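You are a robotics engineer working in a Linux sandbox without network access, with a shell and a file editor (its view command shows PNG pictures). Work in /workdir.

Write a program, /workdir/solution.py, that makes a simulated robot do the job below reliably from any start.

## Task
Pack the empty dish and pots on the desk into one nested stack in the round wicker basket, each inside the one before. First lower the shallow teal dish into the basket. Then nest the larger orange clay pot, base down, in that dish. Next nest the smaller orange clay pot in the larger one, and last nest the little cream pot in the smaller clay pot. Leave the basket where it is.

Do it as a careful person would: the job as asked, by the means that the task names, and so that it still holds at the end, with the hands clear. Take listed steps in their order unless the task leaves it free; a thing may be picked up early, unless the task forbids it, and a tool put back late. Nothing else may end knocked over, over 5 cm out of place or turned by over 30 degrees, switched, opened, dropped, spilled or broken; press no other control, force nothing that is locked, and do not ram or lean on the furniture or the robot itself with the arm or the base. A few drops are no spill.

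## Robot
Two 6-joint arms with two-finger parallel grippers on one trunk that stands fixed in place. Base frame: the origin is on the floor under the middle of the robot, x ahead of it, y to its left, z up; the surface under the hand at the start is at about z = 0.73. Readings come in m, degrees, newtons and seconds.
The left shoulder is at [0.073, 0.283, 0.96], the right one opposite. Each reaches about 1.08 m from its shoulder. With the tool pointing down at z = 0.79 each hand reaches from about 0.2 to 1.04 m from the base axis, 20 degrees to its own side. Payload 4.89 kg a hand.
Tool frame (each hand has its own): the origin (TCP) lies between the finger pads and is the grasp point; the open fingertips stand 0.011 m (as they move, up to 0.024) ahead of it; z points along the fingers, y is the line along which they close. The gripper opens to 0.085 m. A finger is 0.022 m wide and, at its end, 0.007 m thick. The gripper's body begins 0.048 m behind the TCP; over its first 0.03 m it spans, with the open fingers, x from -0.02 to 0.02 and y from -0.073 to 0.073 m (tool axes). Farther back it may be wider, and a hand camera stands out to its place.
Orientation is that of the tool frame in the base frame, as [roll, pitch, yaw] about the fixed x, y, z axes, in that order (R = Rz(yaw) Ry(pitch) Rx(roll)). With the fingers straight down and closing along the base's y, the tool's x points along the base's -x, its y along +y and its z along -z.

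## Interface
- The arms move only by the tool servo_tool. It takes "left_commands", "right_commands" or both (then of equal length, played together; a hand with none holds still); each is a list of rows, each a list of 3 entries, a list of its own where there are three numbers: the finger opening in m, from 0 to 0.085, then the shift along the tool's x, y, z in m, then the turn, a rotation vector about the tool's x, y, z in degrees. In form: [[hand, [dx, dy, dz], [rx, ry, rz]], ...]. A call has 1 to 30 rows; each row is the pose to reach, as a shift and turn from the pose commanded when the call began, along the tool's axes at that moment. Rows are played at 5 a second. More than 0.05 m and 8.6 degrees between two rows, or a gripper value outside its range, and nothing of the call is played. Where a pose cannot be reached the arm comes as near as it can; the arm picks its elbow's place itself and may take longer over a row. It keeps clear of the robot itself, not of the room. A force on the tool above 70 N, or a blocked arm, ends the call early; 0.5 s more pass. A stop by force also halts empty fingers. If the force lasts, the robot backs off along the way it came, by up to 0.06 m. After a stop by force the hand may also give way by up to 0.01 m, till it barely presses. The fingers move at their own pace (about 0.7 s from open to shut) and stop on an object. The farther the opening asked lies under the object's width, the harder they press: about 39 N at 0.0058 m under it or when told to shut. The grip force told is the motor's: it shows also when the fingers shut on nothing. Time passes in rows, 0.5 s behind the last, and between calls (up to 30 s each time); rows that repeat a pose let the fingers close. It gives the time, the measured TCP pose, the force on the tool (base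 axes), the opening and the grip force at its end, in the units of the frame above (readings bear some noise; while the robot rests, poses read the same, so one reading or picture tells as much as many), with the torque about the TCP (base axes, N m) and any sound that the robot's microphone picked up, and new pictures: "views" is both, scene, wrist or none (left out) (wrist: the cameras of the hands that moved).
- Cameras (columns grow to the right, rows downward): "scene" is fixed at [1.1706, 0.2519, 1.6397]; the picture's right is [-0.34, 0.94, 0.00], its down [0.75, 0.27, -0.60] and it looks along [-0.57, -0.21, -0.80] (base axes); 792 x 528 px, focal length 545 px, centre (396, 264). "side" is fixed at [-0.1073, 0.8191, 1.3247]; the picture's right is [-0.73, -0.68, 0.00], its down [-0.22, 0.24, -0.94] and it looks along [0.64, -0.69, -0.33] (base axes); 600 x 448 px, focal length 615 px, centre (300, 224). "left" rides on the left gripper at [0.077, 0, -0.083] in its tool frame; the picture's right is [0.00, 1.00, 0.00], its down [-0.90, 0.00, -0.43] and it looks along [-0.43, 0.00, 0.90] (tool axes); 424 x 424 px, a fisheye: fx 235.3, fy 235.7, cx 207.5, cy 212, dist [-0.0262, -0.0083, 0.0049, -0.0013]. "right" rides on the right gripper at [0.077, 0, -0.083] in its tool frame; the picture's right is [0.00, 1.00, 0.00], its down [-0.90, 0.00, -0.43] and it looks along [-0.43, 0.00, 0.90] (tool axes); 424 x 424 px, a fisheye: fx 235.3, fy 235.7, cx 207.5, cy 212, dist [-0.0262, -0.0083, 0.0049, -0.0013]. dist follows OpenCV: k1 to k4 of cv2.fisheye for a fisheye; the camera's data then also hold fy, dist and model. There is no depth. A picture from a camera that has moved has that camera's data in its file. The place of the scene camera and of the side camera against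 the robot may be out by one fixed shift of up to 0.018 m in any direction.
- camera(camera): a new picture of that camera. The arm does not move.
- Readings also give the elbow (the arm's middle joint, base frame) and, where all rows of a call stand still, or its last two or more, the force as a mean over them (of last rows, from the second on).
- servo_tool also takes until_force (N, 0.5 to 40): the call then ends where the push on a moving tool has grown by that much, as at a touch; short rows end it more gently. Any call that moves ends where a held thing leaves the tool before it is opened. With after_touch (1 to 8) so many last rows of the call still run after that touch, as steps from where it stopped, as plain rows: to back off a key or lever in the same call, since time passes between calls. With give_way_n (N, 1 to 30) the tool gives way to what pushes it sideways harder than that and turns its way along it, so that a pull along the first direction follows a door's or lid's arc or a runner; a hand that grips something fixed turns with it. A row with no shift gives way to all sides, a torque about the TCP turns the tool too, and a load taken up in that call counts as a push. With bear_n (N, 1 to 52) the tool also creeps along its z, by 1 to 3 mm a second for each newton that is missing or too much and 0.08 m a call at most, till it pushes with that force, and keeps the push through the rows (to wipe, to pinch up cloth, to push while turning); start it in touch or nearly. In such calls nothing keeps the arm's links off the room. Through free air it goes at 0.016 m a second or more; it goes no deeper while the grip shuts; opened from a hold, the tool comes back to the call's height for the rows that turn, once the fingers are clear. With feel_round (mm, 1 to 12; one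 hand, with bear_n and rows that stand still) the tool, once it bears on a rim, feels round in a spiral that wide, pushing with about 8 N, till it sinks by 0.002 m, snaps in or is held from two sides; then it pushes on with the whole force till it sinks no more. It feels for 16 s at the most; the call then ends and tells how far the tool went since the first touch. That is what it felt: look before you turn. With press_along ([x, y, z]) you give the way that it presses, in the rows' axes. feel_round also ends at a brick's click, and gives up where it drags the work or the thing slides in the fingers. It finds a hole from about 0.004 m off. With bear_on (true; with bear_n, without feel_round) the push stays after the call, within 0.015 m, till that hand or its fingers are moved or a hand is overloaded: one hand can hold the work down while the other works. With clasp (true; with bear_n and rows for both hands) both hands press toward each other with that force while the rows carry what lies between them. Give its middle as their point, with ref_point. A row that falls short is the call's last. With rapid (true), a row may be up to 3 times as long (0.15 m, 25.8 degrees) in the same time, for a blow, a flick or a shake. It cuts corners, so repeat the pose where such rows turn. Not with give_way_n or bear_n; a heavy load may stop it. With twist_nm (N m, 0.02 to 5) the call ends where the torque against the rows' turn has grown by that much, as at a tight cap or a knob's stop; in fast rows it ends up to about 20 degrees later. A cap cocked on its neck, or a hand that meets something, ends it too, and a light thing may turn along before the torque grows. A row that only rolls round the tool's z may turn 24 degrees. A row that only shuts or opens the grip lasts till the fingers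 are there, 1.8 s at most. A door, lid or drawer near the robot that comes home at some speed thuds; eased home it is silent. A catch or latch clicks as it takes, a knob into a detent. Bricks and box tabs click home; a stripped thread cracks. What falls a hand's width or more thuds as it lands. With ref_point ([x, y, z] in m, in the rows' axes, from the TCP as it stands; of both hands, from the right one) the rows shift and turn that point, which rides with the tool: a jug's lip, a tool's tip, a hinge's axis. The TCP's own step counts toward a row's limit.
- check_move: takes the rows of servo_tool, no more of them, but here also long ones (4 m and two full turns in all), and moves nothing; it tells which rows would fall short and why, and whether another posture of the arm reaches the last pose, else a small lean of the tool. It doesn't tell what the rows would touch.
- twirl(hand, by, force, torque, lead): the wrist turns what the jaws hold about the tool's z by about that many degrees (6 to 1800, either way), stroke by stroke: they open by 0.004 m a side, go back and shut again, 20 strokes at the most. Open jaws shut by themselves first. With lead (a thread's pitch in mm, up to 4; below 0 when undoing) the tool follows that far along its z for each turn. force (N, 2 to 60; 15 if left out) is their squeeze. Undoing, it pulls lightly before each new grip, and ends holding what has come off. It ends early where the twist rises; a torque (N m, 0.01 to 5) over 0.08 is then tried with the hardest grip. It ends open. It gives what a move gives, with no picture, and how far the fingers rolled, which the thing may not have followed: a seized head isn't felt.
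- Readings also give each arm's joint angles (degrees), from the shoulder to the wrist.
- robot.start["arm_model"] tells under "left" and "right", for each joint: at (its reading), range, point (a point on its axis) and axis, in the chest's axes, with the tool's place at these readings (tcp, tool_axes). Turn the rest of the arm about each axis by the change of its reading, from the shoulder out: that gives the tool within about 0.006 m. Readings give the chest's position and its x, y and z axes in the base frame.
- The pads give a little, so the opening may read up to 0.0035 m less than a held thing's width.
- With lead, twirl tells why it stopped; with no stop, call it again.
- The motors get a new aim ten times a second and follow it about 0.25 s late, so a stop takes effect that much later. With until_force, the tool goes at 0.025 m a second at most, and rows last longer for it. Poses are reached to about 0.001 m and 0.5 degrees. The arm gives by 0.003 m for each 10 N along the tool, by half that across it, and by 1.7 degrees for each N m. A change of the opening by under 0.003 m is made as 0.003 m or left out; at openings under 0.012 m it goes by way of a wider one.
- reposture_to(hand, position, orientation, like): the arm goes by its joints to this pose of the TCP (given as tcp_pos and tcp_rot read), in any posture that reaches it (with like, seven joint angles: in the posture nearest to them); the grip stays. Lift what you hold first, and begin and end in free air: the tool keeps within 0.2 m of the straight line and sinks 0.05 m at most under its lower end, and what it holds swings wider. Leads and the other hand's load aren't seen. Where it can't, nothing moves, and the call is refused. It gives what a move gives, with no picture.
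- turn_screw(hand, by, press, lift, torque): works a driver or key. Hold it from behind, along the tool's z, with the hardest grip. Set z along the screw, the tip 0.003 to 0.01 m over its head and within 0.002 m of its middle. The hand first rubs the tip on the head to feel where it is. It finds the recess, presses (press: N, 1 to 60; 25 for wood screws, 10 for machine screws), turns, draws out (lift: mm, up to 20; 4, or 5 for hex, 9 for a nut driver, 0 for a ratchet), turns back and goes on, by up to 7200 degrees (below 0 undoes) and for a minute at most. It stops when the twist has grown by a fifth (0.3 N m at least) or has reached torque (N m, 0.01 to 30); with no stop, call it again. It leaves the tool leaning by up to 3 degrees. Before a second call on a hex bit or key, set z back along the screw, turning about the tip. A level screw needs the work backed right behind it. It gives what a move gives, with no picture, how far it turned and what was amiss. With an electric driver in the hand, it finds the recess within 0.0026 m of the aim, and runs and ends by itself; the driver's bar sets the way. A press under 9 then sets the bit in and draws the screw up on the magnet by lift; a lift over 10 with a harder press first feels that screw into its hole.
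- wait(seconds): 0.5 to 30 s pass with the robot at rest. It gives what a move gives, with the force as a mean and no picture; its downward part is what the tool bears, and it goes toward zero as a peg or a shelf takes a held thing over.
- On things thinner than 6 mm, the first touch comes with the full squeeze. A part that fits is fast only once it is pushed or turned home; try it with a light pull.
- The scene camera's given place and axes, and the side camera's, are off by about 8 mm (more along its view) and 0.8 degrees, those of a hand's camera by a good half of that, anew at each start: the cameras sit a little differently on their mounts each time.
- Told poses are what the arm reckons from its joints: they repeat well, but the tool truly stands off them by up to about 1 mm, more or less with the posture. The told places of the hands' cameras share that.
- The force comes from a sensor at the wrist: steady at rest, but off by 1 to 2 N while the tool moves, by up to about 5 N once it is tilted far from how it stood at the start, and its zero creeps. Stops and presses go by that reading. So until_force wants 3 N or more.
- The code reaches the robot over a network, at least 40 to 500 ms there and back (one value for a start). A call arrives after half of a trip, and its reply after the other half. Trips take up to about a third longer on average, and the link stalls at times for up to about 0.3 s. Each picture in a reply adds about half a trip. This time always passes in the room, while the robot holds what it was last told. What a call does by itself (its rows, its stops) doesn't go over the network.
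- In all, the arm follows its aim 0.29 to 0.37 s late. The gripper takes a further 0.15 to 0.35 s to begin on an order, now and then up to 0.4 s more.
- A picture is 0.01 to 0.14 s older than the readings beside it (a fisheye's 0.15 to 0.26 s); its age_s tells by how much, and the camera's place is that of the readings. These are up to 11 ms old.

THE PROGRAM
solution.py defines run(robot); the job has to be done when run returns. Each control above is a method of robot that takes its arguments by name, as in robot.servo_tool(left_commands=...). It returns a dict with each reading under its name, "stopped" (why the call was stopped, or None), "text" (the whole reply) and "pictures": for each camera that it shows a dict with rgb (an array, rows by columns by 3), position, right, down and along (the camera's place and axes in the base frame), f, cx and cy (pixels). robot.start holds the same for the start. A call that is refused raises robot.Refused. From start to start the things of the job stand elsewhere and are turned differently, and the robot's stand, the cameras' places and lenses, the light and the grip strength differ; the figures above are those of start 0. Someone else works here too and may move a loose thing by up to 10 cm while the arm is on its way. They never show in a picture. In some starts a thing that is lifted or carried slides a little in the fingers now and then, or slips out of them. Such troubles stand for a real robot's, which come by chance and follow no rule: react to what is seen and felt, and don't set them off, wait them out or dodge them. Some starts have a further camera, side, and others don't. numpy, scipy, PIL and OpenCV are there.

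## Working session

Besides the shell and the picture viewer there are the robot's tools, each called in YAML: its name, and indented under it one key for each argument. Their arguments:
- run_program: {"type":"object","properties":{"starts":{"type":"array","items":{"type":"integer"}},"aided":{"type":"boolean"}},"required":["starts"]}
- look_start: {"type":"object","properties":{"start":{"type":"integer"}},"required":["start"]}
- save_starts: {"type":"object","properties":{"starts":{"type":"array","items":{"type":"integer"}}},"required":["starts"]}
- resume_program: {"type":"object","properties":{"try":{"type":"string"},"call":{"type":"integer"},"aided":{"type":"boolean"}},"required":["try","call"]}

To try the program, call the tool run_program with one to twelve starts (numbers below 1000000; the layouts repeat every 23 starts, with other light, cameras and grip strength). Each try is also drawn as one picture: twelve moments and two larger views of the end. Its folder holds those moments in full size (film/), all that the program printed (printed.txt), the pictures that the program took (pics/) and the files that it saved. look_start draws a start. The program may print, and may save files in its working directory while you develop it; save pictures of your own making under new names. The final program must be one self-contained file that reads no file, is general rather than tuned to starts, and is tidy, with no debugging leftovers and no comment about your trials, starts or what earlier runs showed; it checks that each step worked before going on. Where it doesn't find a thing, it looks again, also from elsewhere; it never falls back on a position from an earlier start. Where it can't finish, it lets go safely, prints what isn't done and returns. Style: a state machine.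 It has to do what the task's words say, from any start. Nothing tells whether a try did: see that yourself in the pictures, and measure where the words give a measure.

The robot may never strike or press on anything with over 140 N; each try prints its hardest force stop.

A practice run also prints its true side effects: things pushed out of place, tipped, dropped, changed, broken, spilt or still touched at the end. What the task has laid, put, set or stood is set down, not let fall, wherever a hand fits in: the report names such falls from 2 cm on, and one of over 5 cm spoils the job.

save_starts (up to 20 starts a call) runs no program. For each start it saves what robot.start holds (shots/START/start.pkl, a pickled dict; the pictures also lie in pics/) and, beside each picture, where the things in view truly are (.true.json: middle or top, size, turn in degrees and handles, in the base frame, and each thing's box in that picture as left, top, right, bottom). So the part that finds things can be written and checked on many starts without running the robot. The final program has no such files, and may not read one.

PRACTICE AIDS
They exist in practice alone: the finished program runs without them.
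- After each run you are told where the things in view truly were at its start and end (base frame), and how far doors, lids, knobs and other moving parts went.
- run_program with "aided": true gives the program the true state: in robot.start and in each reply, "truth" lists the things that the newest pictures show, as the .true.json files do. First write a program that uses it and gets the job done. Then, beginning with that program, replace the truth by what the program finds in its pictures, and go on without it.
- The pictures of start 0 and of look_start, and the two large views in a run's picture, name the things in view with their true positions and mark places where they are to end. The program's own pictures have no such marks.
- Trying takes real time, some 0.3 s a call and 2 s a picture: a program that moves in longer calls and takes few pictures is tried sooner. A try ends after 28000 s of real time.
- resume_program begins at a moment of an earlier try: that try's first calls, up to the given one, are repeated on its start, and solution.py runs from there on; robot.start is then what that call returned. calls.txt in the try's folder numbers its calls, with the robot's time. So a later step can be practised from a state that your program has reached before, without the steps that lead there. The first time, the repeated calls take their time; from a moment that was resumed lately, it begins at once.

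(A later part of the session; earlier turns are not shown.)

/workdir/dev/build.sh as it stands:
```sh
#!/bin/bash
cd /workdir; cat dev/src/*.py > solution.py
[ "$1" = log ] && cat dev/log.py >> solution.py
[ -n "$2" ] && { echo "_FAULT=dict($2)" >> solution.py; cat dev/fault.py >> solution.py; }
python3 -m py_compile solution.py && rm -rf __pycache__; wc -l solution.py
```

```bash
cd /workdir && cat dev/src/40_plan.py dev/src/50_job.py
```

```text
# ---------------------------------------------------------------- planning

BLOCKED = 100.0  # a cost from here on cannot be carried out
HOPELESS = 110.0  # the same, with a little room for a grip that has turned out differently
SPINS = np.array([turn(z=angle) for angle in range(0, 360, 10)])
DISH_TIP = 28    # the dish goes in far edge first, which leaves room for the outer finger


@dataclass
class Plan:
    arm: Arm
    side: int
    grip: np.ndarray  # the tool in the vessel's frame
    pick: np.ndarray  # the tool's pose at the grasp
    opening: float    # of the fingers on the way in
    cost: float


@dataclass
class Goal:
    seat: np.ndarray  # where the vessel is to rest
    entry: float      # from how far above it is lowered
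    hosts: tuple      # what it goes into; nothing on the desk

    def release(self, vessel, side, grip):
        """The tool's pose in the seat's frame as the vessel is let go."""
        if vessel is DISH and self.hosts:
            return shift(y=side * 0.004, z=0.013) @ turn(x=-side * DISH_TIP) @ grip
        return grip


class Planner:
    def __init__(self, arms, room):
        self.arms, self.room = arms, room

    def strain(self, arm, poses, opening, ignore=(), load=None):
        """A cost for each row of poses: it grows as reach and clearance run out."""
        spare, roll, _ = arm.posture(poses)
        spare, roll = spare.min(-1), np.abs(roll).max(-1)
        centres, radii = arm.balls(poses, opening, load)
        gaps = self.room.distance(centres, ignore)
        idle = next(other for other in self.arms if other is not arm)
        for centre, radius in zip(*idle.balls(idle.home, OPEN)):
            gaps = np.minimum(gaps, np.linalg.norm(centres - centre, axis=-1) - radius - 0.04)
        gap = (gaps - radii).min((-1, -2))
        over_desk = (centres[..., 2] - radii).min((-1, -2)) - DESK
        cost = 4 * ramp(spare, 0.04, 0) ** 2 + 5 * ramp(gap, 0.035, 0) ** 2 + (roll / 130) ** 2
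        faults = np.maximum(0, [0.006 - spare, -gap, -over_desk, (roll - 140) / 1000]).sum(0)
        return cost + BLOCKED * ((faults > 0) + 10 * faults)

    def best_spin(self, arm, frame, grip, lifts, opening, ignore):
        """The cheapest tool pose for a grip, turned about the axis of a vessel's frame."""
        poses = frame @ SPINS @ grip
        stack = np.stack([shift(z=lift) @ poses for lift in lifts], 1)
        costs = self.strain(arm, stack, opening, ignore) + 8 * ramp(-poses[:, 2, 2], 0.8, 0) ** 2
        costs += BLOCKED * (poses[:, 1, 1] < -0.9)
        if not is_lying(frame):  # a vessel that sits askew is taken on its high side
            costs += 200 * (poses[:, 2, 3].max() - poses[:, 2, 3])
        return poses[costs.argmin()], costs.min()

    def put(self, arm, vessel, side, grip, goal):
        return self.best_spin(arm, goal.seat, goal.release(vessel, side, grip), (0, goal.entry),
                              vessel.held[1], (vessel, *goal.hosts))

    def transfer(self, vessel, place, goal, ignore=()):
        """The arm and grip that best take a vessel from a place to a goal."""
        leans, opening = (0, 10, 18, 26), vessel.approach
        if is_lying(place):
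            leans, opening = (-55, -45, -35, 35, 45, 55), min(opening + 0.016, OPEN)
        plans = []
        for arm, side, lean in product(self.arms, (1, -1) if vessel.wall else (1,), leans):
            grip = grasp(vessel, side, lean)
            pick, take = self.best_spin(arm, place, grip, (0, 0.04, 0.09), opening, (vessel, *ignore))
            cost = take + self.put(arm, vessel, side, grip, goal)[1] + min(abs(lean) / 20, 1.5) ** 2
            plans.append(Plan(arm, side, grip, pick, opening, cost))
        return min(plans, key=lambda plan: plan.cost)

    def free_spots(self, vessel, stands):
        """Clear places on the desk, between those where vessels have stood."""
        for (a, b), share in product(combinations_with_replacement(stands, 2), (0.33, 0.67)):
            seat = vessel.on_desk(*(a + share * (b - a))[:2, 3])
            if self.room.distance(carry(seat, vessel.hull(8)), [vessel]).min() > 0.03:
                yield Goal(seat, 0.05, ())

    def route(self, arm, goal, floor, ignore=(), load=None):
        """The cheapest of several ways from where the tool is to a goal, no lower than a floor."""
        options = []
        for rise, back in product((0, 0.03, 0.06, 0.10, 0.16), (0, 0.08, 0.18)):
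            first, last = (at_height(pose, max(pose[2, 3], floor + rise)) for pose in (arm.pose, goal))
            middle = shift(x=-back) @ blend(first, last, [0.5])[0]
            shares = np.linspace(0, 1, 9)
            poses = np.concatenate([blend(first, middle, shares), blend(middle, last, shares)])
            cost = self.strain(arm, poses[None], arm.opening, ignore, load)[0] + 6 * rise + 4 * back
            options.append((cost, [first, middle, last, goal] if back else [first, last, goal]))
        return min(options, key=lambda option: option[0])[1]


# ---------------------------------------------------------------- the job

class State(Enum):
    SURVEY = auto()
    SELECT = auto()
    SEARCH = auto()
    PLAN = auto()
    APPROACH = auto()
    GRIP = auto()
    LIFT = auto()
    CARRY = auto()
    AIM = auto()
    LOWER = auto()
    RELEASE = auto()
    CHECK = auto()
    LOST = auto()
    SET_DOWN = auto()
    RELOCATE = auto()
    GIVE_UP = auto()
    FINISH = auto()
    DONE = auto()


# x, y toward the arm's own side, z, and the turn toward that side
LOOKOUTS = ((0.68, 0.22, 1.04, -75), (0.80, 0.22, 1.10, 0), (0.74, 0.02, 1.04, 75), (0.64, 0.10, 1.02, 0))
TRAVEL = DESK + 0.18  # the empty hand crosses the desk no lower than this
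HOVER = 0.08
MOST_VISITS = 9       # to one state, for one vessel


class Job:
    """The state machine. Each state is the method of its name and returns the next state."""

    def __init__(self, robot):
        self.robot = robot
        self.arms = [Arm(robot, side) for side in ("left", "right")]
        self.room, self.stack = Room(), [BASKET]
        self.places = self.room.places
        self.eyes = Eyes(robot, self.room, self.stack)
        self.planner = Planner(self.arms, self.room)
        self.stands = []      # where vessels have stood on the desk
        self.vessel = None    # the one that is being nested
        self.missing = []     # those that have to be searched for
        self.choice = None    # the plan for taking it
        self.goal = None
        self.origin = None    # where it was taken from
        self.held = None      # the tool in its frame, while it is held
        self.put = None       # the tool's pose for letting it go
        self.trouble = ""
        self.visits = {}

    def run(self):
        state = State.SURVEY
        while state is not State.DONE:
            self.visits[state] = self.visits.get(state, 0) + 1
            if self.visits[state] > MOST_VISITS and state not in (State.GIVE_UP, State.FINISH):
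                state = self.fail(State.GIVE_UP, f"too many attempts to {state.name.lower()}")
            try:
                state = getattr(self, state.name.lower())()
            except self.robot.Refused as refusal:
                ending = state in (State.GIVE_UP, State.FINISH)
                state = self.fail(State.DONE if ending else State.GIVE_UP, f"refused: {refusal}")
        left = [vessel.name for vessel in NEST if vessel not in self.stack]
        print(f"Not nested: {', '.join(left)} ({self.trouble})." if left else "All are nested in the basket.")

    # ---- helpers

    def fail(self, state, trouble):
        self.trouble = trouble
        print(f"{self.vessel.name if self.vessel else 'survey'}: {trouble}")
        return state

    def miss(self, vessel):
        vessel = self.eyes.face() if vessel in self.stack else vessel
        if vessel not in self.missing:
            self.missing.append(vessel)
        return self.fail(State.SEARCH if self.held is None else State.SET_DOWN,
                         f"the {vessel.name} is not seen where it should be")

    def mishap(self, trouble):
        """Something went wrong with a vessel in the hand."""
        if self.is_holding():
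            return self.fail(State.SET_DOWN, trouble)
        return self.fail(State.LOST, "it is not in the fingers")

    def lookouts(self, arm):
        return [shift(x, y * arm.outward, z) @ turn(z=angle * arm.outward) @ DOWN
                for x, y, z, angle in LOOKOUTS]

    def travel(self, pose, opening=OPEN):
        self.arm.grip = opening
        return self.arm.move(*self.planner.route(self.arm, pose, TRAVEL))

    def use(self, arm):
        if arm is not self.arm:
            self.travel(self.arm.home)
            self.arm = arm

    def seat_in_stack(self):
        vessel, host = self.vessel, self.places[self.stack[-1]]
        seat = host @ shift(z=vessel.seat)
        if vessel is LARGE:
            foot = host @ shift(z=vessel.seat - vessel.height)
            seat = shift(*foot[:3, 3]) @ shift(z=vessel.height)
        top = max(self.places[member][2, 3] for member in self.stack)
        return Goal(seat, top + 0.018 + vessel.height - seat[2, 3], tuple(self.stack))

    def is_holding(self):
        least, most = self.vessel.held
        return least < self.arm.opening < most

    def see_held(self, view):
        """Measure how the vessel hangs in the fingers; True where it is there."""
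        seen = self.eyes.in_hand(self.vessel, self.arm.pose @ inv(self.held), view, self.arm)
        if seen.good:
            self.held = inv(seen.pose) @ self.arm.pose
            self.places[self.vessel] = seen.pose
        return seen.good and self.is_holding()

    def held_move(self, *way, step=0.03):
        arrived = self.arm.move(*way, step=step)
        self.places[self.vessel] = self.arm.pose @ inv(self.held)
        return arrived and self.is_holding()

    def bring(self, goal):
        """Carry the held vessel to above a goal; True where it got there."""
        vessel = self.vessel
        self.put, cost = self.planner.put(self.arm, vessel, self.choice.side, self.held, goal)
        if cost > HOPELESS:
            return False
        above, load = raised(self.put, goal.entry), carry(inv(self.held), vessel.hull(8))
        return self.held_move(*self.planner.route(self.arm, above, above[2, 3], [vessel], load))

    def let_go(self):
        arm = self.arm
        arm.set_fingers(arm.opening + self.vessel.loosen)
        self.held = None
        arm.move(raised(arm.pose, 0.03), step=0.006)
        arm.move(raised(arm.pose, HOVER - 0.03))

    def stand_on_desk(self):
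        """Stand the held vessel where planned, else as near as can be to where it was taken."""
        vessel = self.vessel
        goals = sorted(self.planner.free_spots(vessel, self.stands),
                       key=lambda goal: apart(goal.seat, self.origin))
        for goal in ([] if self.goal.hosts else [self.goal]) + goals[:8]:
            if self.bring(goal) or not self.is_holding():
                break
        if self.is_holding():
            lowest = carry(self.arm.pose @ inv(self.held), vessel.hull(24))[:, 2].min()
            self.arm.feel(raised(self.arm.pose, DESK - 0.01 - lowest))
        self.places[vessel] = self.arm.pose @ inv(self.held)
        self.let_go()

    def is_seated(self, pose):
        off = (inv(self.seat_in_stack().seat) @ pose)[:3, 3]
        return np.linalg.norm(off[:2]) < 0.014 and -0.018 < off[2] < 0.012 and tilt(pose) < 12

    # ---- states

    def survey(self):
        """Look over the desk with both hands, calibrate their cameras and map the room."""
        shots = [(arm.side, self.robot.start["pictures"][arm.side], arm.pose, arm.opening)
                 for arm in self.arms]
        self.arms[1].move(self.arms[1].home)
        for arm in self.arms:
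            for pose in self.lookouts(arm):
                arm.move(pose)
                shots.append(self.eyes.shoot(arm))
            if not arm.move(arm.home):
                return self.fail(State.GIVE_UP, f"the {arm.side} arm is blocked")
        self.eyes.guess_places([self.eyes.develop(shot) for shot in shots])
        self.eyes.calibrate(shots)
        self.room.carve([self.eyes.develop(shot) for shot in shots])
        self.stands = list(self.places.values())
        self.missing = [vessel for vessel in NEST if vessel not in self.places]
        return State.SELECT

    def select(self):
        if len(self.stack) == len(NEST):
            return State.FINISH
        self.vessel, self.visits = NEST[len(self.stack)], {}
        return State.PLAN

    def search(self):
        """Look for a missing vessel from the lookouts of one arm, then of the other."""
        vessel = self.missing.pop(0)
        may_lie = vessel is not DISH and vessel not in self.stack
        for arm in sorted(self.arms, key=lambda arm: arm is not self.arm):
            self.use(arm)
            views = []
            for pose in self.lookouts(arm):
                self.travel(pose)
                views.append(self.eyes.look(arm))
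            if self.eyes.find(vessel, views, {False, may_lie}):
                return State.PLAN
        return self.fail(State.GIVE_UP, f"the {vessel.name} cannot be found")

    def plan(self):
        """Choose arm and grip; go by way of a free spot where no one grip will do."""
        if self.missing:
            return State.SEARCH
        vessel, place, final = self.vessel, self.places[self.vessel], self.seat_in_stack()
        around = self.stack if self.eyes.over_basket(place) else ()
        self.goal, self.choice = final, self.planner.transfer(vessel, place, final, around)
        if self.choice.cost >= BLOCKED or is_lying(place):
            options = []
            for goal in self.planner.free_spots(vessel, self.stands):
                first = self.planner.transfer(vessel, place, goal, around)
                onward = self.planner.transfer(vessel, goal.seat, final)
                options.append((first.cost + onward.cost + 5 * apart(place, goal.seat), goal, first))
            if not options or min(cost for cost, _, _ in options) >= BLOCKED:
                return self.fail(State.GIVE_UP, "no hand can reach it clear of other things")
            _, self.goal, self.choice = min(options, key=lambda option: option[0])
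        self.origin = place
        return State.APPROACH

    def approach(self):
        """Come down to the grasp in two stages, looking again at each."""
        vessel, pick = self.vessel, self.choice.pick
        self.use(self.choice.arm)
        for stage in range(2):
            if not (self.arm.move(pick @ shift(z=-0.035)) if stage
                    else self.travel(raised(pick, HOVER), self.choice.opening)):
                return self.fail(State.PLAN, "the hand did not get there")
            if not self.eyes.follow(self.eyes.look(self.arm), vessel):
                return self.miss(vessel)
            place = self.places[vessel]
            pick = place @ inv(self.origin) @ self.choice.pick
            if steps(pick, self.choice.pick, 0.012, 10) > 1:
                return self.fail(State.PLAN, "it has been moved")
        self.choice.pick, self.origin = pick, place
        if not is_lying(place):
            self.stands.append(place)
        return State.GRIP

    def grip(self):
        arm = self.arm
        if arm.feel(self.choice.pick) > 0.004:
            arm.move(self.choice.pick @ shift(z=-0.04))
            return self.fail(State.PLAN, "the fingers met something")
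        self.held = self.choice.grip
        arm.set_fingers(0)
        return State.LIFT if self.is_holding() else self.fail(State.LOST, "the fingers missed it")

    def lift(self):
        if not self.held_move(raised(self.arm.pose, 0.025), step=0.01):
            return self.mishap("it did not come up")
        seen = self.see_held(self.eyes.look(self.arm))
        if self.is_holding() and not self.goal.hosts:
            return State.SET_DOWN
        return State.CARRY if seen else self.mishap("it does not hang as it should")

    def carry(self):
        return State.AIM if self.bring(self.goal) else self.mishap("it did not get there")

    def aim(self):
        """Look at the held vessel and at the stack, and line them up."""
        vessel, view = self.vessel, self.eyes.look(self.arm)
        if not self.see_held(view):
            return self.mishap("it does not hang as it should")
        host, before = self.stack[-1], self.goal.seat
        view.clear = view.without(vessel, self.places[vessel])
        if not self.eyes.follow(view, host, skip=vessel):
            return self.miss(host)
        if host is not self.eyes.face():
            self.eyes.refine(host, view)
        self.goal = self.seat_in_stack()
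        if apart(before, self.goal.seat) > 0.02:
            return self.fail(State.CARRY, "the stack has been moved")
        grip = self.goal.release(vessel, self.choice.side, self.held)
        spin = yaw(inv(self.goal.seat) @ self.put) - yaw(grip)
        self.put = self.goal.seat @ turn(z=spin) @ grip
        above = raised(self.put, self.goal.entry)
        if steps(self.arm.pose, above, 0.02, 12) > 1:
            return self.fail(State.CARRY, "it has slid in the fingers")
        far_off = steps(self.arm.pose, above, 0.008, 5) > 1
        if not self.held_move(above, step=0.015):
            return self.mishap("it did not get there")
        return State.AIM if far_off else State.LOWER

    def lower(self):
        """Go down until the vessel bears, or as far as the fingers have room."""
        vessel, arm, above = self.vessel, self.arm, self.arm.pose
        end = raised(self.put, -0.004 if vessel is DISH else -0.008)
        tips = carry(inv(self.places[self.stack[-1]]) @ end, tip_corners(arm.opening))
        end = raised(end, max(0, -vessel.dip - tips[:, 2].min()))
        short = arm.feel(end)
        self.places[vessel] = expected = arm.pose @ inv(self.held)
        if vessel in (DISH, LARGE):  # the others are guided by the pot that they go into
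            self.see_held(self.eyes.look(arm))
        if not self.is_holding():
            return self.mishap("it came out of the fingers")
        slid = steps(expected, self.places[vessel], 0.012, 7) > 1
        if short < 0.018 and not slid:
            return State.RELEASE
        if self.held_move(above, step=0.015):
            return self.fail(State.AIM, "it has slid in the fingers" if slid else "it caught on the way down")
        return self.mishap("it is stuck")

    def release(self):
        self.let_go()
        return State.CHECK

    def check(self):
        """See that the vessel rests upright in its seat, if need be from a second viewpoint."""
        vessel, sightings = self.vessel, []
        for second in (False, True):
            if second:
                self.arm.move(shift(x=-0.04, z=0.05) @ self.arm.pose)
            view = self.eyes.look(self.arm)
            self.places[vessel] = self.seat_in_stack().seat
            self.eyes.follow(view, self.stack[-1], skip=vessel)
            seen = self.eyes.in_seat(vessel, self.seat_in_stack().seat, view)
            if seen.good and self.is_seated(seen.pose):
                self.places[vessel] = seen.pose
                self.stack.append(vessel)
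                return State.SELECT
            sightings.append(seen)
        best = max(sightings, key=lambda seen: seen.support * seen.good)
        if not best.good:
            return self.miss(vessel)
        self.places[vessel] = best.pose
        return self.fail(State.PLAN, "it sits askew")

    def lost(self):
        """The fingers are empty: open them and draw back."""
        self.let_go()
        return State.CHECK if self.eyes.over_basket(self.places[self.vessel]) else State.RELOCATE

    def set_down(self):
        self.stand_on_desk()
        return State.RELOCATE

    def relocate(self):
        """See where on the desk the vessel has come to rest."""
        vessel, last = self.vessel, self.places[self.vessel]
        self.places[vessel] = vessel.on_desk(*last[:2, 3])
        return State.PLAN if self.eyes.follow(self.eyes.look(self.arm), vessel) else self.miss(vessel)

    def give_up(self):
        if self.held is not None:
            self.stand_on_desk()
        return State.FINISH

    def finish(self):
        if self.room.gaps is not None:
            self.travel(self.arm.home)
        return State.DONE


def run(robot):
    Job(robot).run()
```

```bash
cd /workdir && cat dev/log.py dev/fault.py dev/summ.py dev/show.py dev/ed.py; ls runs; python3 dev/summ.py 017
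```

```text
# ======== development logging only ========
import pickle as _pk
_F=open('log.txt','w'); _print=print
def print(*a):
    _print(*a,file=_F,flush=True)
_N={'sorting dish':DISH,'wicker pot':BASKET,'brush pot':CREAM}; _S={BASKET:'B',DISH:'D',LARGE:'L',SMALL:'S',CREAM:'C'}
class _R:
    def __init__(s,r): s._r=r; s.start=r.start; s.Refused=r.Refused; s.T={}; s.clock=0; s.n=0; s.calls=[]; s._note(r.start)
    def _note(s,r):
        s.clock=r.get('clock',s.clock)
        for t in r.get('truth') or []:
            if 'size' not in t: continue
            n=_N.get(t['name'])
            if t['name']=='clay flower pot': n=LARGE if max(t['size'])>0.11 else SMALL
            if n: s.T[n]=t
        if r.get('stopped') and 'as much as was asked' not in r['stopped']: print('    STOP',r['stopped'][:200])
        if 'sound' in r.get('text','') and 'heard' in str(r.keys()): print('    SOUND',[v for k,v in r.items() if 'heard' in k])
    def __getattr__(s,k):
        f=getattr(s._r,k)
        def g(**a):
            r=f(**a); s.n+=1; s._note(r); return r
        return g
_meas=measure; _M=[]; _VW=[]; _cur=[None]
def measure(vessel,guess,view,slack,others,sunk=False,pivot=None):
    m=_meas(vessel,guess,view,slack,others,sunk,pivot); j=_cur[0]; views=[view]
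    if j is not None and j.vessel is not None:
        ids=[]
        for w in views:
            if not hasattr(w,'id'): w.id=len(_VW); _VW.append(getattr(w,'shot',None))
            ids.append(w.id)
        _M.append(dict(v=_S[vessel],guess=guess,views=ids,slack=slack,others={_S[k]:p for k,p in (others or {}).items()},sunk=sunk,pivot=pivot,pose=m.pose,support=m.support,seen=m.seen,state=j._state,cur=_S[j.vessel],truth={_S[k]:t for k,t in j.robot.T.items()}))
    return m
_dev=Eyes.develop
def _develop(s,shot):
    w=_dev(s,shot); w.shot=(shot[1],s.mounts[shot[0]],shot[2],shot[3]); return w
Eyes.develop=_develop
_cal=Eyes.calibrate
def _calibrate(s,shots):
    _pk.dump((shots,{_S[k]:t for k,t in _cur[0].robot.T.items()}),open('survey.pkl','wb')); _cal(s,shots)
Eyes.calibrate=_calibrate
def _wrap(name):
    f=getattr(Job,name)
    def g(j):
        j._state=name; n0=len(_M); out=f(j); R=j.robot; a=j.arm
        def desc(v):
            if v not in j.places: return _S[v]+':?'
            p=j.places[v]; c=(p@shift(z=-v.height/2))[:3,3]; t=R.T.get(v)
            ms=[m for m in _M[n0:] if m['v']==_S[v]]
            q=' q%.2f/%.2f'%(ms[-1]['support'],ms[-1]['seen']) if ms else ''
            if t is None: return '%s %s t%.0f%s'%(_S[v],c.round(3),tilt(p),q)
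            return '%s %s t%s err%s t%.0f%s'%(_S[v],t['centre'],t['tilt'],((c-t['centre'])*1000).round().astype(int).tolist(),tilt(p),q)
        vs=list(NEST) if name in('survey','finish') else [] if name in ('select','plan') else [j.vessel]+([NEST[NEST.index(j.vessel)-1]] if name in('aim','check','release','lower') else [])
        x=''
        if name=='plan' and j.choice: x='%s cost %.2f side %d tooltilt %.0f roll %.0f hosts %d'%(j.choice.arm.side,j.choice.cost,j.choice.side,tilt(j.choice.pick@DOWN),j.choice.arm.posture(j.choice.pick)[1],len(j.goal.hosts))
        if name=='lower': x='dz %.1f'%(1000*(a.pose-j.put)[2,3])
        if name!='select': print('%3d %5.1f %-8s'%(R.n,R.clock,name),' | '.join(desc(v) for v in vs),'w%.1f'%(a.opening*1000),'f%s'%np.round(a.reply[a.side+'_contact_force'],0).astype(int).tolist(),x)
        return out
    setattr(Job,name,g)
for _s in State:
    if _s is not State.DONE: _wrap(_s.name.lower())
def run(robot):
    np.set_printoptions(suppress=True,precision=4)
    j=Job(_R(robot)); _cur[0]=j
    try: j.run()
    finally:
        _pk.dump((_M,_VW),open('log.pkl','wb'))

# ======== development faults only ========
_rng=np.random.default_rng(); _done=set()
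_carry=Job.carry
def _fcarry(j):
    k=_S[j.vessel]; a=j.arm
    if k in _FAULT.get('topple','') and ('t',k) not in _done:
        _done.add(('t',k)); v=j.vessel; p=j.places[v]; c=p@shift(z=-v.height/2)
        best=None
        for n in range(40):
            ang=_rng.uniform(0,6.283); goal=raised(c@turn(55*np.cos(ang),55*np.sin(ang),0)@inv(c)@a.pose,0.012)
            cost=j.planner.strain(a,goal[None,None],0.06,[v])[0]+BLOCKED*(goal[2,2]>-0.5)
            if best is None or cost<best[0]: best=(cost,goal)
            if cost<8: break
        j.held_move(raised(a.pose,0.015),best[1]); a.set_fingers(a.opening+0.03); a.set_fingers(a.opening); print('FAULT topple',k,round(best[0],1))
        return State.LOST
    if k in _FAULT.get('drop','') and ('d',k) not in _done:
        _done.add(('d',k)); j.held_move(raised(a.pose,_rng.uniform(0.02,0.09))); a.set_fingers(a.opening+0.02); print('FAULT drop',k); return State.LOST
    if k in _FAULT.get('stack','') and ('s',k) not in _done:
        _done.add(('s',k)); ang=_rng.uniform(0,6.283); d=_FAULT.get('by',0.09)
        for m in j.stack: j.places[m]=shift(d*np.cos(ang),d*np.sin(ang))@j.places[m]
        j.goal=j.seat_in_stack(); print('FAULT stack',k,round(ang,1))
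    return _carry(j)
Job.carry=_fcarry
_lower=Job.lower
def _flower(j):
    k=_S[j.vessel]; a=j.arm
    if k in _FAULT.get('over','') and ('o',k) not in _done and j.goal.hosts:
        _done.add(('o',k)); j.held_move(shift(*_rng.normal(0,0.006,2))@a.pose); a.set_fingers(a.opening+0.02); print('FAULT over',k); return State.LOST
    if k in _FAULT.get('askew','') and ('a',k) not in _done and j.goal.hosts:
        _done.add(('a',k)); v=j.vessel; ang=_rng.uniform(0,6.283); f=j.goal.seat@shift(z=-v.height)
        j.put=raised(f@turn(16*np.cos(ang),16*np.sin(ang),0)@inv(f)@j.put,0.006); j.held_move(raised(j.put,j.goal.entry)); a.feel(j.put); print('FAULT askew',k); return State.RELEASE
    return _lower(j)
Job.lower=_flower
import sys,glob,re,os
for d in sorted(glob.glob(f'/workdir/runs/{sys.argv[1]}_*'),key=lambda d:int(d.split('start')[-1])):
    if not os.path.exists(d+'/log.txt'): print(d,'no log'); continue
    L=open(d+'/log.txt').read().splitlines()
    notes=[l.strip()[:110] for l in L if not re.match(r'\s*\d+ +[\d.]+ [a-z]',l)]
    # falls: true z at lower minus true z at release
    falls=[];last=None;errs=[]
    for l in L:
        m=re.match(r'\s*\d+ +[\d.]+ (\w+) +(\w) \[([^\]]*)\] t([\d.]+) err\[([^\]]*)\]',l)
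        if not m: continue
        z=float(m[3].split(',')[2]); e=[int(v) for v in m[5].split(',')]
        if m[1]=='lower': last=z
        if m[1]=='check' and last: falls.append('%s%d/t%s'%(m[2],round(1000*(last-z)),m[4])); last=None
        if m[1] in('approach','lift','aim','check'):
            for mm in re.finditer(r'(\w) \[[^\]]*\] t[\d.]+ err\[([^\]]*)\] t\d+(?: q([\d.]+)/([\d.]+))?',l):
                e=max(abs(int(v)) for v in mm[2].split(','))
                if e>4 or (mm[3] and float(mm[3])<0.72): errs.append(f'{m[1]}:{mm[1]}:{e}:q{mm[3]}')
    print(os.path.basename(d),L[-2].split()[:2],' '.join(falls),'|',' '.join(errs)); 
    for n in notes:
        if 'All are' not in n: print('      ',n)
from lib import *
import pickle
K=dict(B=BASKET,D=DISH,L=LARGE,S=SMALL,C=CREAM)
def logs(run):
    M,VW=pickle.load(open(f'/workdir/runs/{run}/log.pkl','rb')); return M,VW
def redo(m,VW):
    vs=[View(*VW[i]) for i in m['views']]
    return vs,measure(K[m['v']],m['guess'],vs[0],m['slack'],{K[k]:p for k,p in m['others'].items()},m['sunk'],m.get('pivot'))
def tile(m,VW,crop=True):
    vs,r=redo(m,VW); w=vs[0]
    im=draw(w,[(K[m['v']],r.pose,m['sunk'],{K[k]:p for k,p in m['others'].items()})])
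    im=im[100:700,124:724].copy() if crop else im
    cv2.putText(im,'%s %s q%.2f/%.2f t%.0f'%(m['state'],m['v'],r.support,r.seen,tilt(r.pose)),(3,40),0,0.7,(255,0,0),2)
    return im
if __name__=='__main__':
    ims=[]
    for spec in sys.argv[1:]:
        run,states,vs=spec.split(':')[:3]; M,VW=logs(run)
        sel=[m for m in M if m['state'] in states.split(',') and m['v'] in vs]
        if len(spec.split(':'))>3: sel=[m for m in sel if m['cur'] in spec.split(':')[3]]
        ims+=[tile(m,VW) for m in sel]
    print(len(ims)); sheet(ims[:12],'out/a.jpg',min(4,len(ims)),(500,500))
def sub(path,old,new,count=1):
    s=open(path).read(); assert s.count(old)>=1,(path,old); open(path,'w').write(s.replace(old,new,count))
def between(path,a,b,new):
    s=open(path).read(); i=s.index(a); j=s.index(b,i); open(path,'w').write(s[:i]+new+s[j:])
003_start0
004_start3
005_start3
006_start3
007_start3
008_start1
008_start22
008_start4
009_start16
009_start22
009_start33
009_start6
010_start22
010_start33
011_start1
012_start1
012_start22
012_start4
013_start0
013_start2
013_start3
013_start5
013_start6
013_start7
013_start8
013_start9
014_start10
014_start11
014_start12
014_start13
014_start14
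014_start15
014_start16
014_start17
014_start18
014_start19
014_start20
014_start21
015_start11
015_start15
015_start18
015_start7
016_start13
016_start20
016_start5
017_start17
017_start2
017_start9
017_start2 ['116', '246.0'] L0/t1 | check:L:14:q1.00 approach:L:7:q0.89 check:L:7:q1.00 aim:S:5:q0.71 check:S:5:qNone
       FAULT over D
       FAULT over L
       larger clay pot: it sits askew
       larger clay pot: it has been moved
       larger clay pot: it has been moved
       FAULT over S
       FAULT over C
017_start9 ['110', '198.4'] L0/t1 | check:L:1:q0.46 check:L:6:q0.98 aim:L:5:q0.95 check:S:6:q1.00 check:L:6:q0.98 aim:S:7:q0.94 check:C:8:q0.26 check:S:6:qNone
       FAULT over D
       FAULT over L
       larger clay pot: it sits askew
       FAULT over S
       FAULT over C
017_start17 ['108', '228.7'] L0/t2 | aim:D:3:q0.00 check:S:6:q1.00 check:L:11:q1.00 aim:S:5:q0.96 check:S:6:qNone
       FAULT over D
       FAULT over L
       larger clay pot: it sits askew
       FAULT over S
       FAULT over C
```

```bash
cd /workdir && dev/build.sh log && cat runs/017_start17/log.txt | tail -32
```

```text
1325 solution.py
 53 124.8 lost     L [0.898, -0.037, 0.8] t17 err[20, -10, 70] t0 w51.2 f[0, 0, 0] 
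larger clay pot: it sits askew
 56 127.2 check    L [0.898, -0.037, 0.8] t17 err[1, 1, 0] t18 q0.75/1.00 | D [0.903, -0.044, 0.753] t0 err[4, 0, -2] t1 w51.2 f[0, 0, 0] 
 56 127.2 plan      w51.2 f[0, 0, 0] right cost 0.45 side 1 tooltilt 16 roll -8 hosts 2
 60 134.3 approach L [0.898, -0.037, 0.8] t17 err[1, 2, 1] t17 q0.98/0.89 w36.4 f[1, -1, 0] 
 62 139.5 grip     L [0.894, -0.037, 0.8] t18 err[5, 2, 1] t17 w9.2 f[-1, 1, 0] 
 64 141.5 lift     L [0.896, -0.038, 0.823] t20 err[1, 1, 1] t19 q0.97/0.77 w8.8 f[1, 0, -3] 
 65 146.5 carry    L [0.905, -0.044, 0.869] t1 err[2, 0, 1] t0 w8.8 f[0, 0, -2] 
 67 148.5 aim      L [0.901, -0.041, 0.869] t1 err[1, 0, 2] t0 q0.97/0.77 | D [0.9, -0.043, 0.753] t0 err[2, 2, -2] t1 q1.00/0.58 w8.8 f[0, -1, -3] 
 69 152.5 lower    L [0.901, -0.042, 0.801] t1 err[1, 1, 2] t0 q0.57/0.64 | D [0.9, -0.043, 0.753] t0 err[2, 2, -2] t1 w8.8 f[0, 0, -2] dz 4.7
 72 159.6 release  L [0.901, -0.042, 0.801] t2 err[1, 1, 2] t0 | D [0.9, -0.043, 0.753] t0 err[2, 2, -2] t1 w26.4 f[1, 0, -1] 
 73 159.6 check    L [0.901, -0.042, 0.801] t2 err[1, 1, 0] t1 q1.00/0.95 | D [0.9, -0.043, 0.753] t0 err[2, 2, -2] t1 w26.4 f[1, 0, -1] 
 73 159.6 plan      w26.4 f[1, 0, -1] right cost 0.10 side 1 tooltilt 15 roll 9 hosts 3
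 77 166.0 approach S [0.69, 0.2, 0.771] t0 err[2, 2, 0] t0 q1.00/0.88 w30.4 f[0, 0, 0] 
 79 171.1 grip     S [0.69, 0.201, 0.771] t1 err[2, 1, 0] t0 w8.0 f[-1, 0, -1] 
 81 173.2 lift     S [0.69, 0.201, 0.795] t2 err[2, 1, 1] t1 q0.96/0.75 w8.0 f[-1, 0, -3] 
 82 178.8 carry    S [0.9, -0.041, 0.911] t2 err[1, 0, 1] t1 w8.0 f[0, 0, -2] 
 84 180.7 aim      S [0.901, -0.041, 0.91] t3 err[1, 1, 2] t1 q0.92/0.32 | L [0.901, -0.042, 0.801] t2 err[2, 1, 0] t1 q1.00/0.60 w8.0 f[0, 0, -2] 
FAULT over S
 89 191.1 lost     S [0.897, -0.053, 0.805] t15 err[3, 8, 107] t1 w40.5 f[0, 0, 0] 
 90 191.1 check    S [0.897, -0.053, 0.805] t15 err[-1, -6, 0] t4 q1.00/1.00 | L [0.897, -0.049, 0.8] t17 err[-4, -11, 1] t1 q1.00/0.79 w40.5 f[0, 0, 0] 
 90 191.1 plan      w40.5 f[0, 0, 0] right cost 0.31 side 1 tooltilt 10 roll -2 hosts 4
 94 198.0 approach C [0.793, 0.128, 0.765] t0 err[2, 1, 0] t0 q0.88/1.00 w78.4 f[0, 0, 0] 
 96 203.4 grip     C [0.793, 0.128, 0.765] t0 err[2, 1, 0] t0 w50.0 f[0, 0, 0] 
 98 205.4 lift     C [0.793, 0.128, 0.79] t0 err[1, 1, 1] t1 q0.95/0.62 w50.0 f[0, 0, -2] 
 99 210.5 carry    C [0.894, -0.059, 0.905] t3 err[2, 0, 1] t4 w50.0 f[0, 0, -2] 
101 212.3 aim      C [0.892, -0.058, 0.904] t3 err[2, 0, 2] t4 q0.96/0.62 | S [0.897, -0.053, 0.805] t15 err[-3, -5, 0] t4 q0.96/0.74 w50.0 f[0, 0, -2] 
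FAULT over C
106 222.6 lost     C [0.895, -0.054, 0.806] t15 err[-5, -11, 100] t4 w76.8 f[0, 0, 0] 
107 222.6 check    C [0.895, -0.054, 0.806] t15 err[-1, -4, 3] t8 q1.00/1.00 | S [0.896, -0.053, 0.805] t15 err[-2, -6, 0] t4 w76.8 f[0, 0, 0] 
108 228.7 finish   B [0.9, -0.042, 0.765] t0 err[-9, -19, 0] t0 | D [0.901, -0.041, 0.753] t0 err[-9, -19, -2] t1 | L [0.897, -0.049, 0.8] t17 err[-5, -10, 1] t1 | S [0.896, -0.053, 0.805] t15 err[-2, -6, 0] t4 | C [0.895, -0.054, 0.806] t15 err[-1, -4, 3] t8 w85.2 f[0, 1, -1] 
All are nested in the basket.
```

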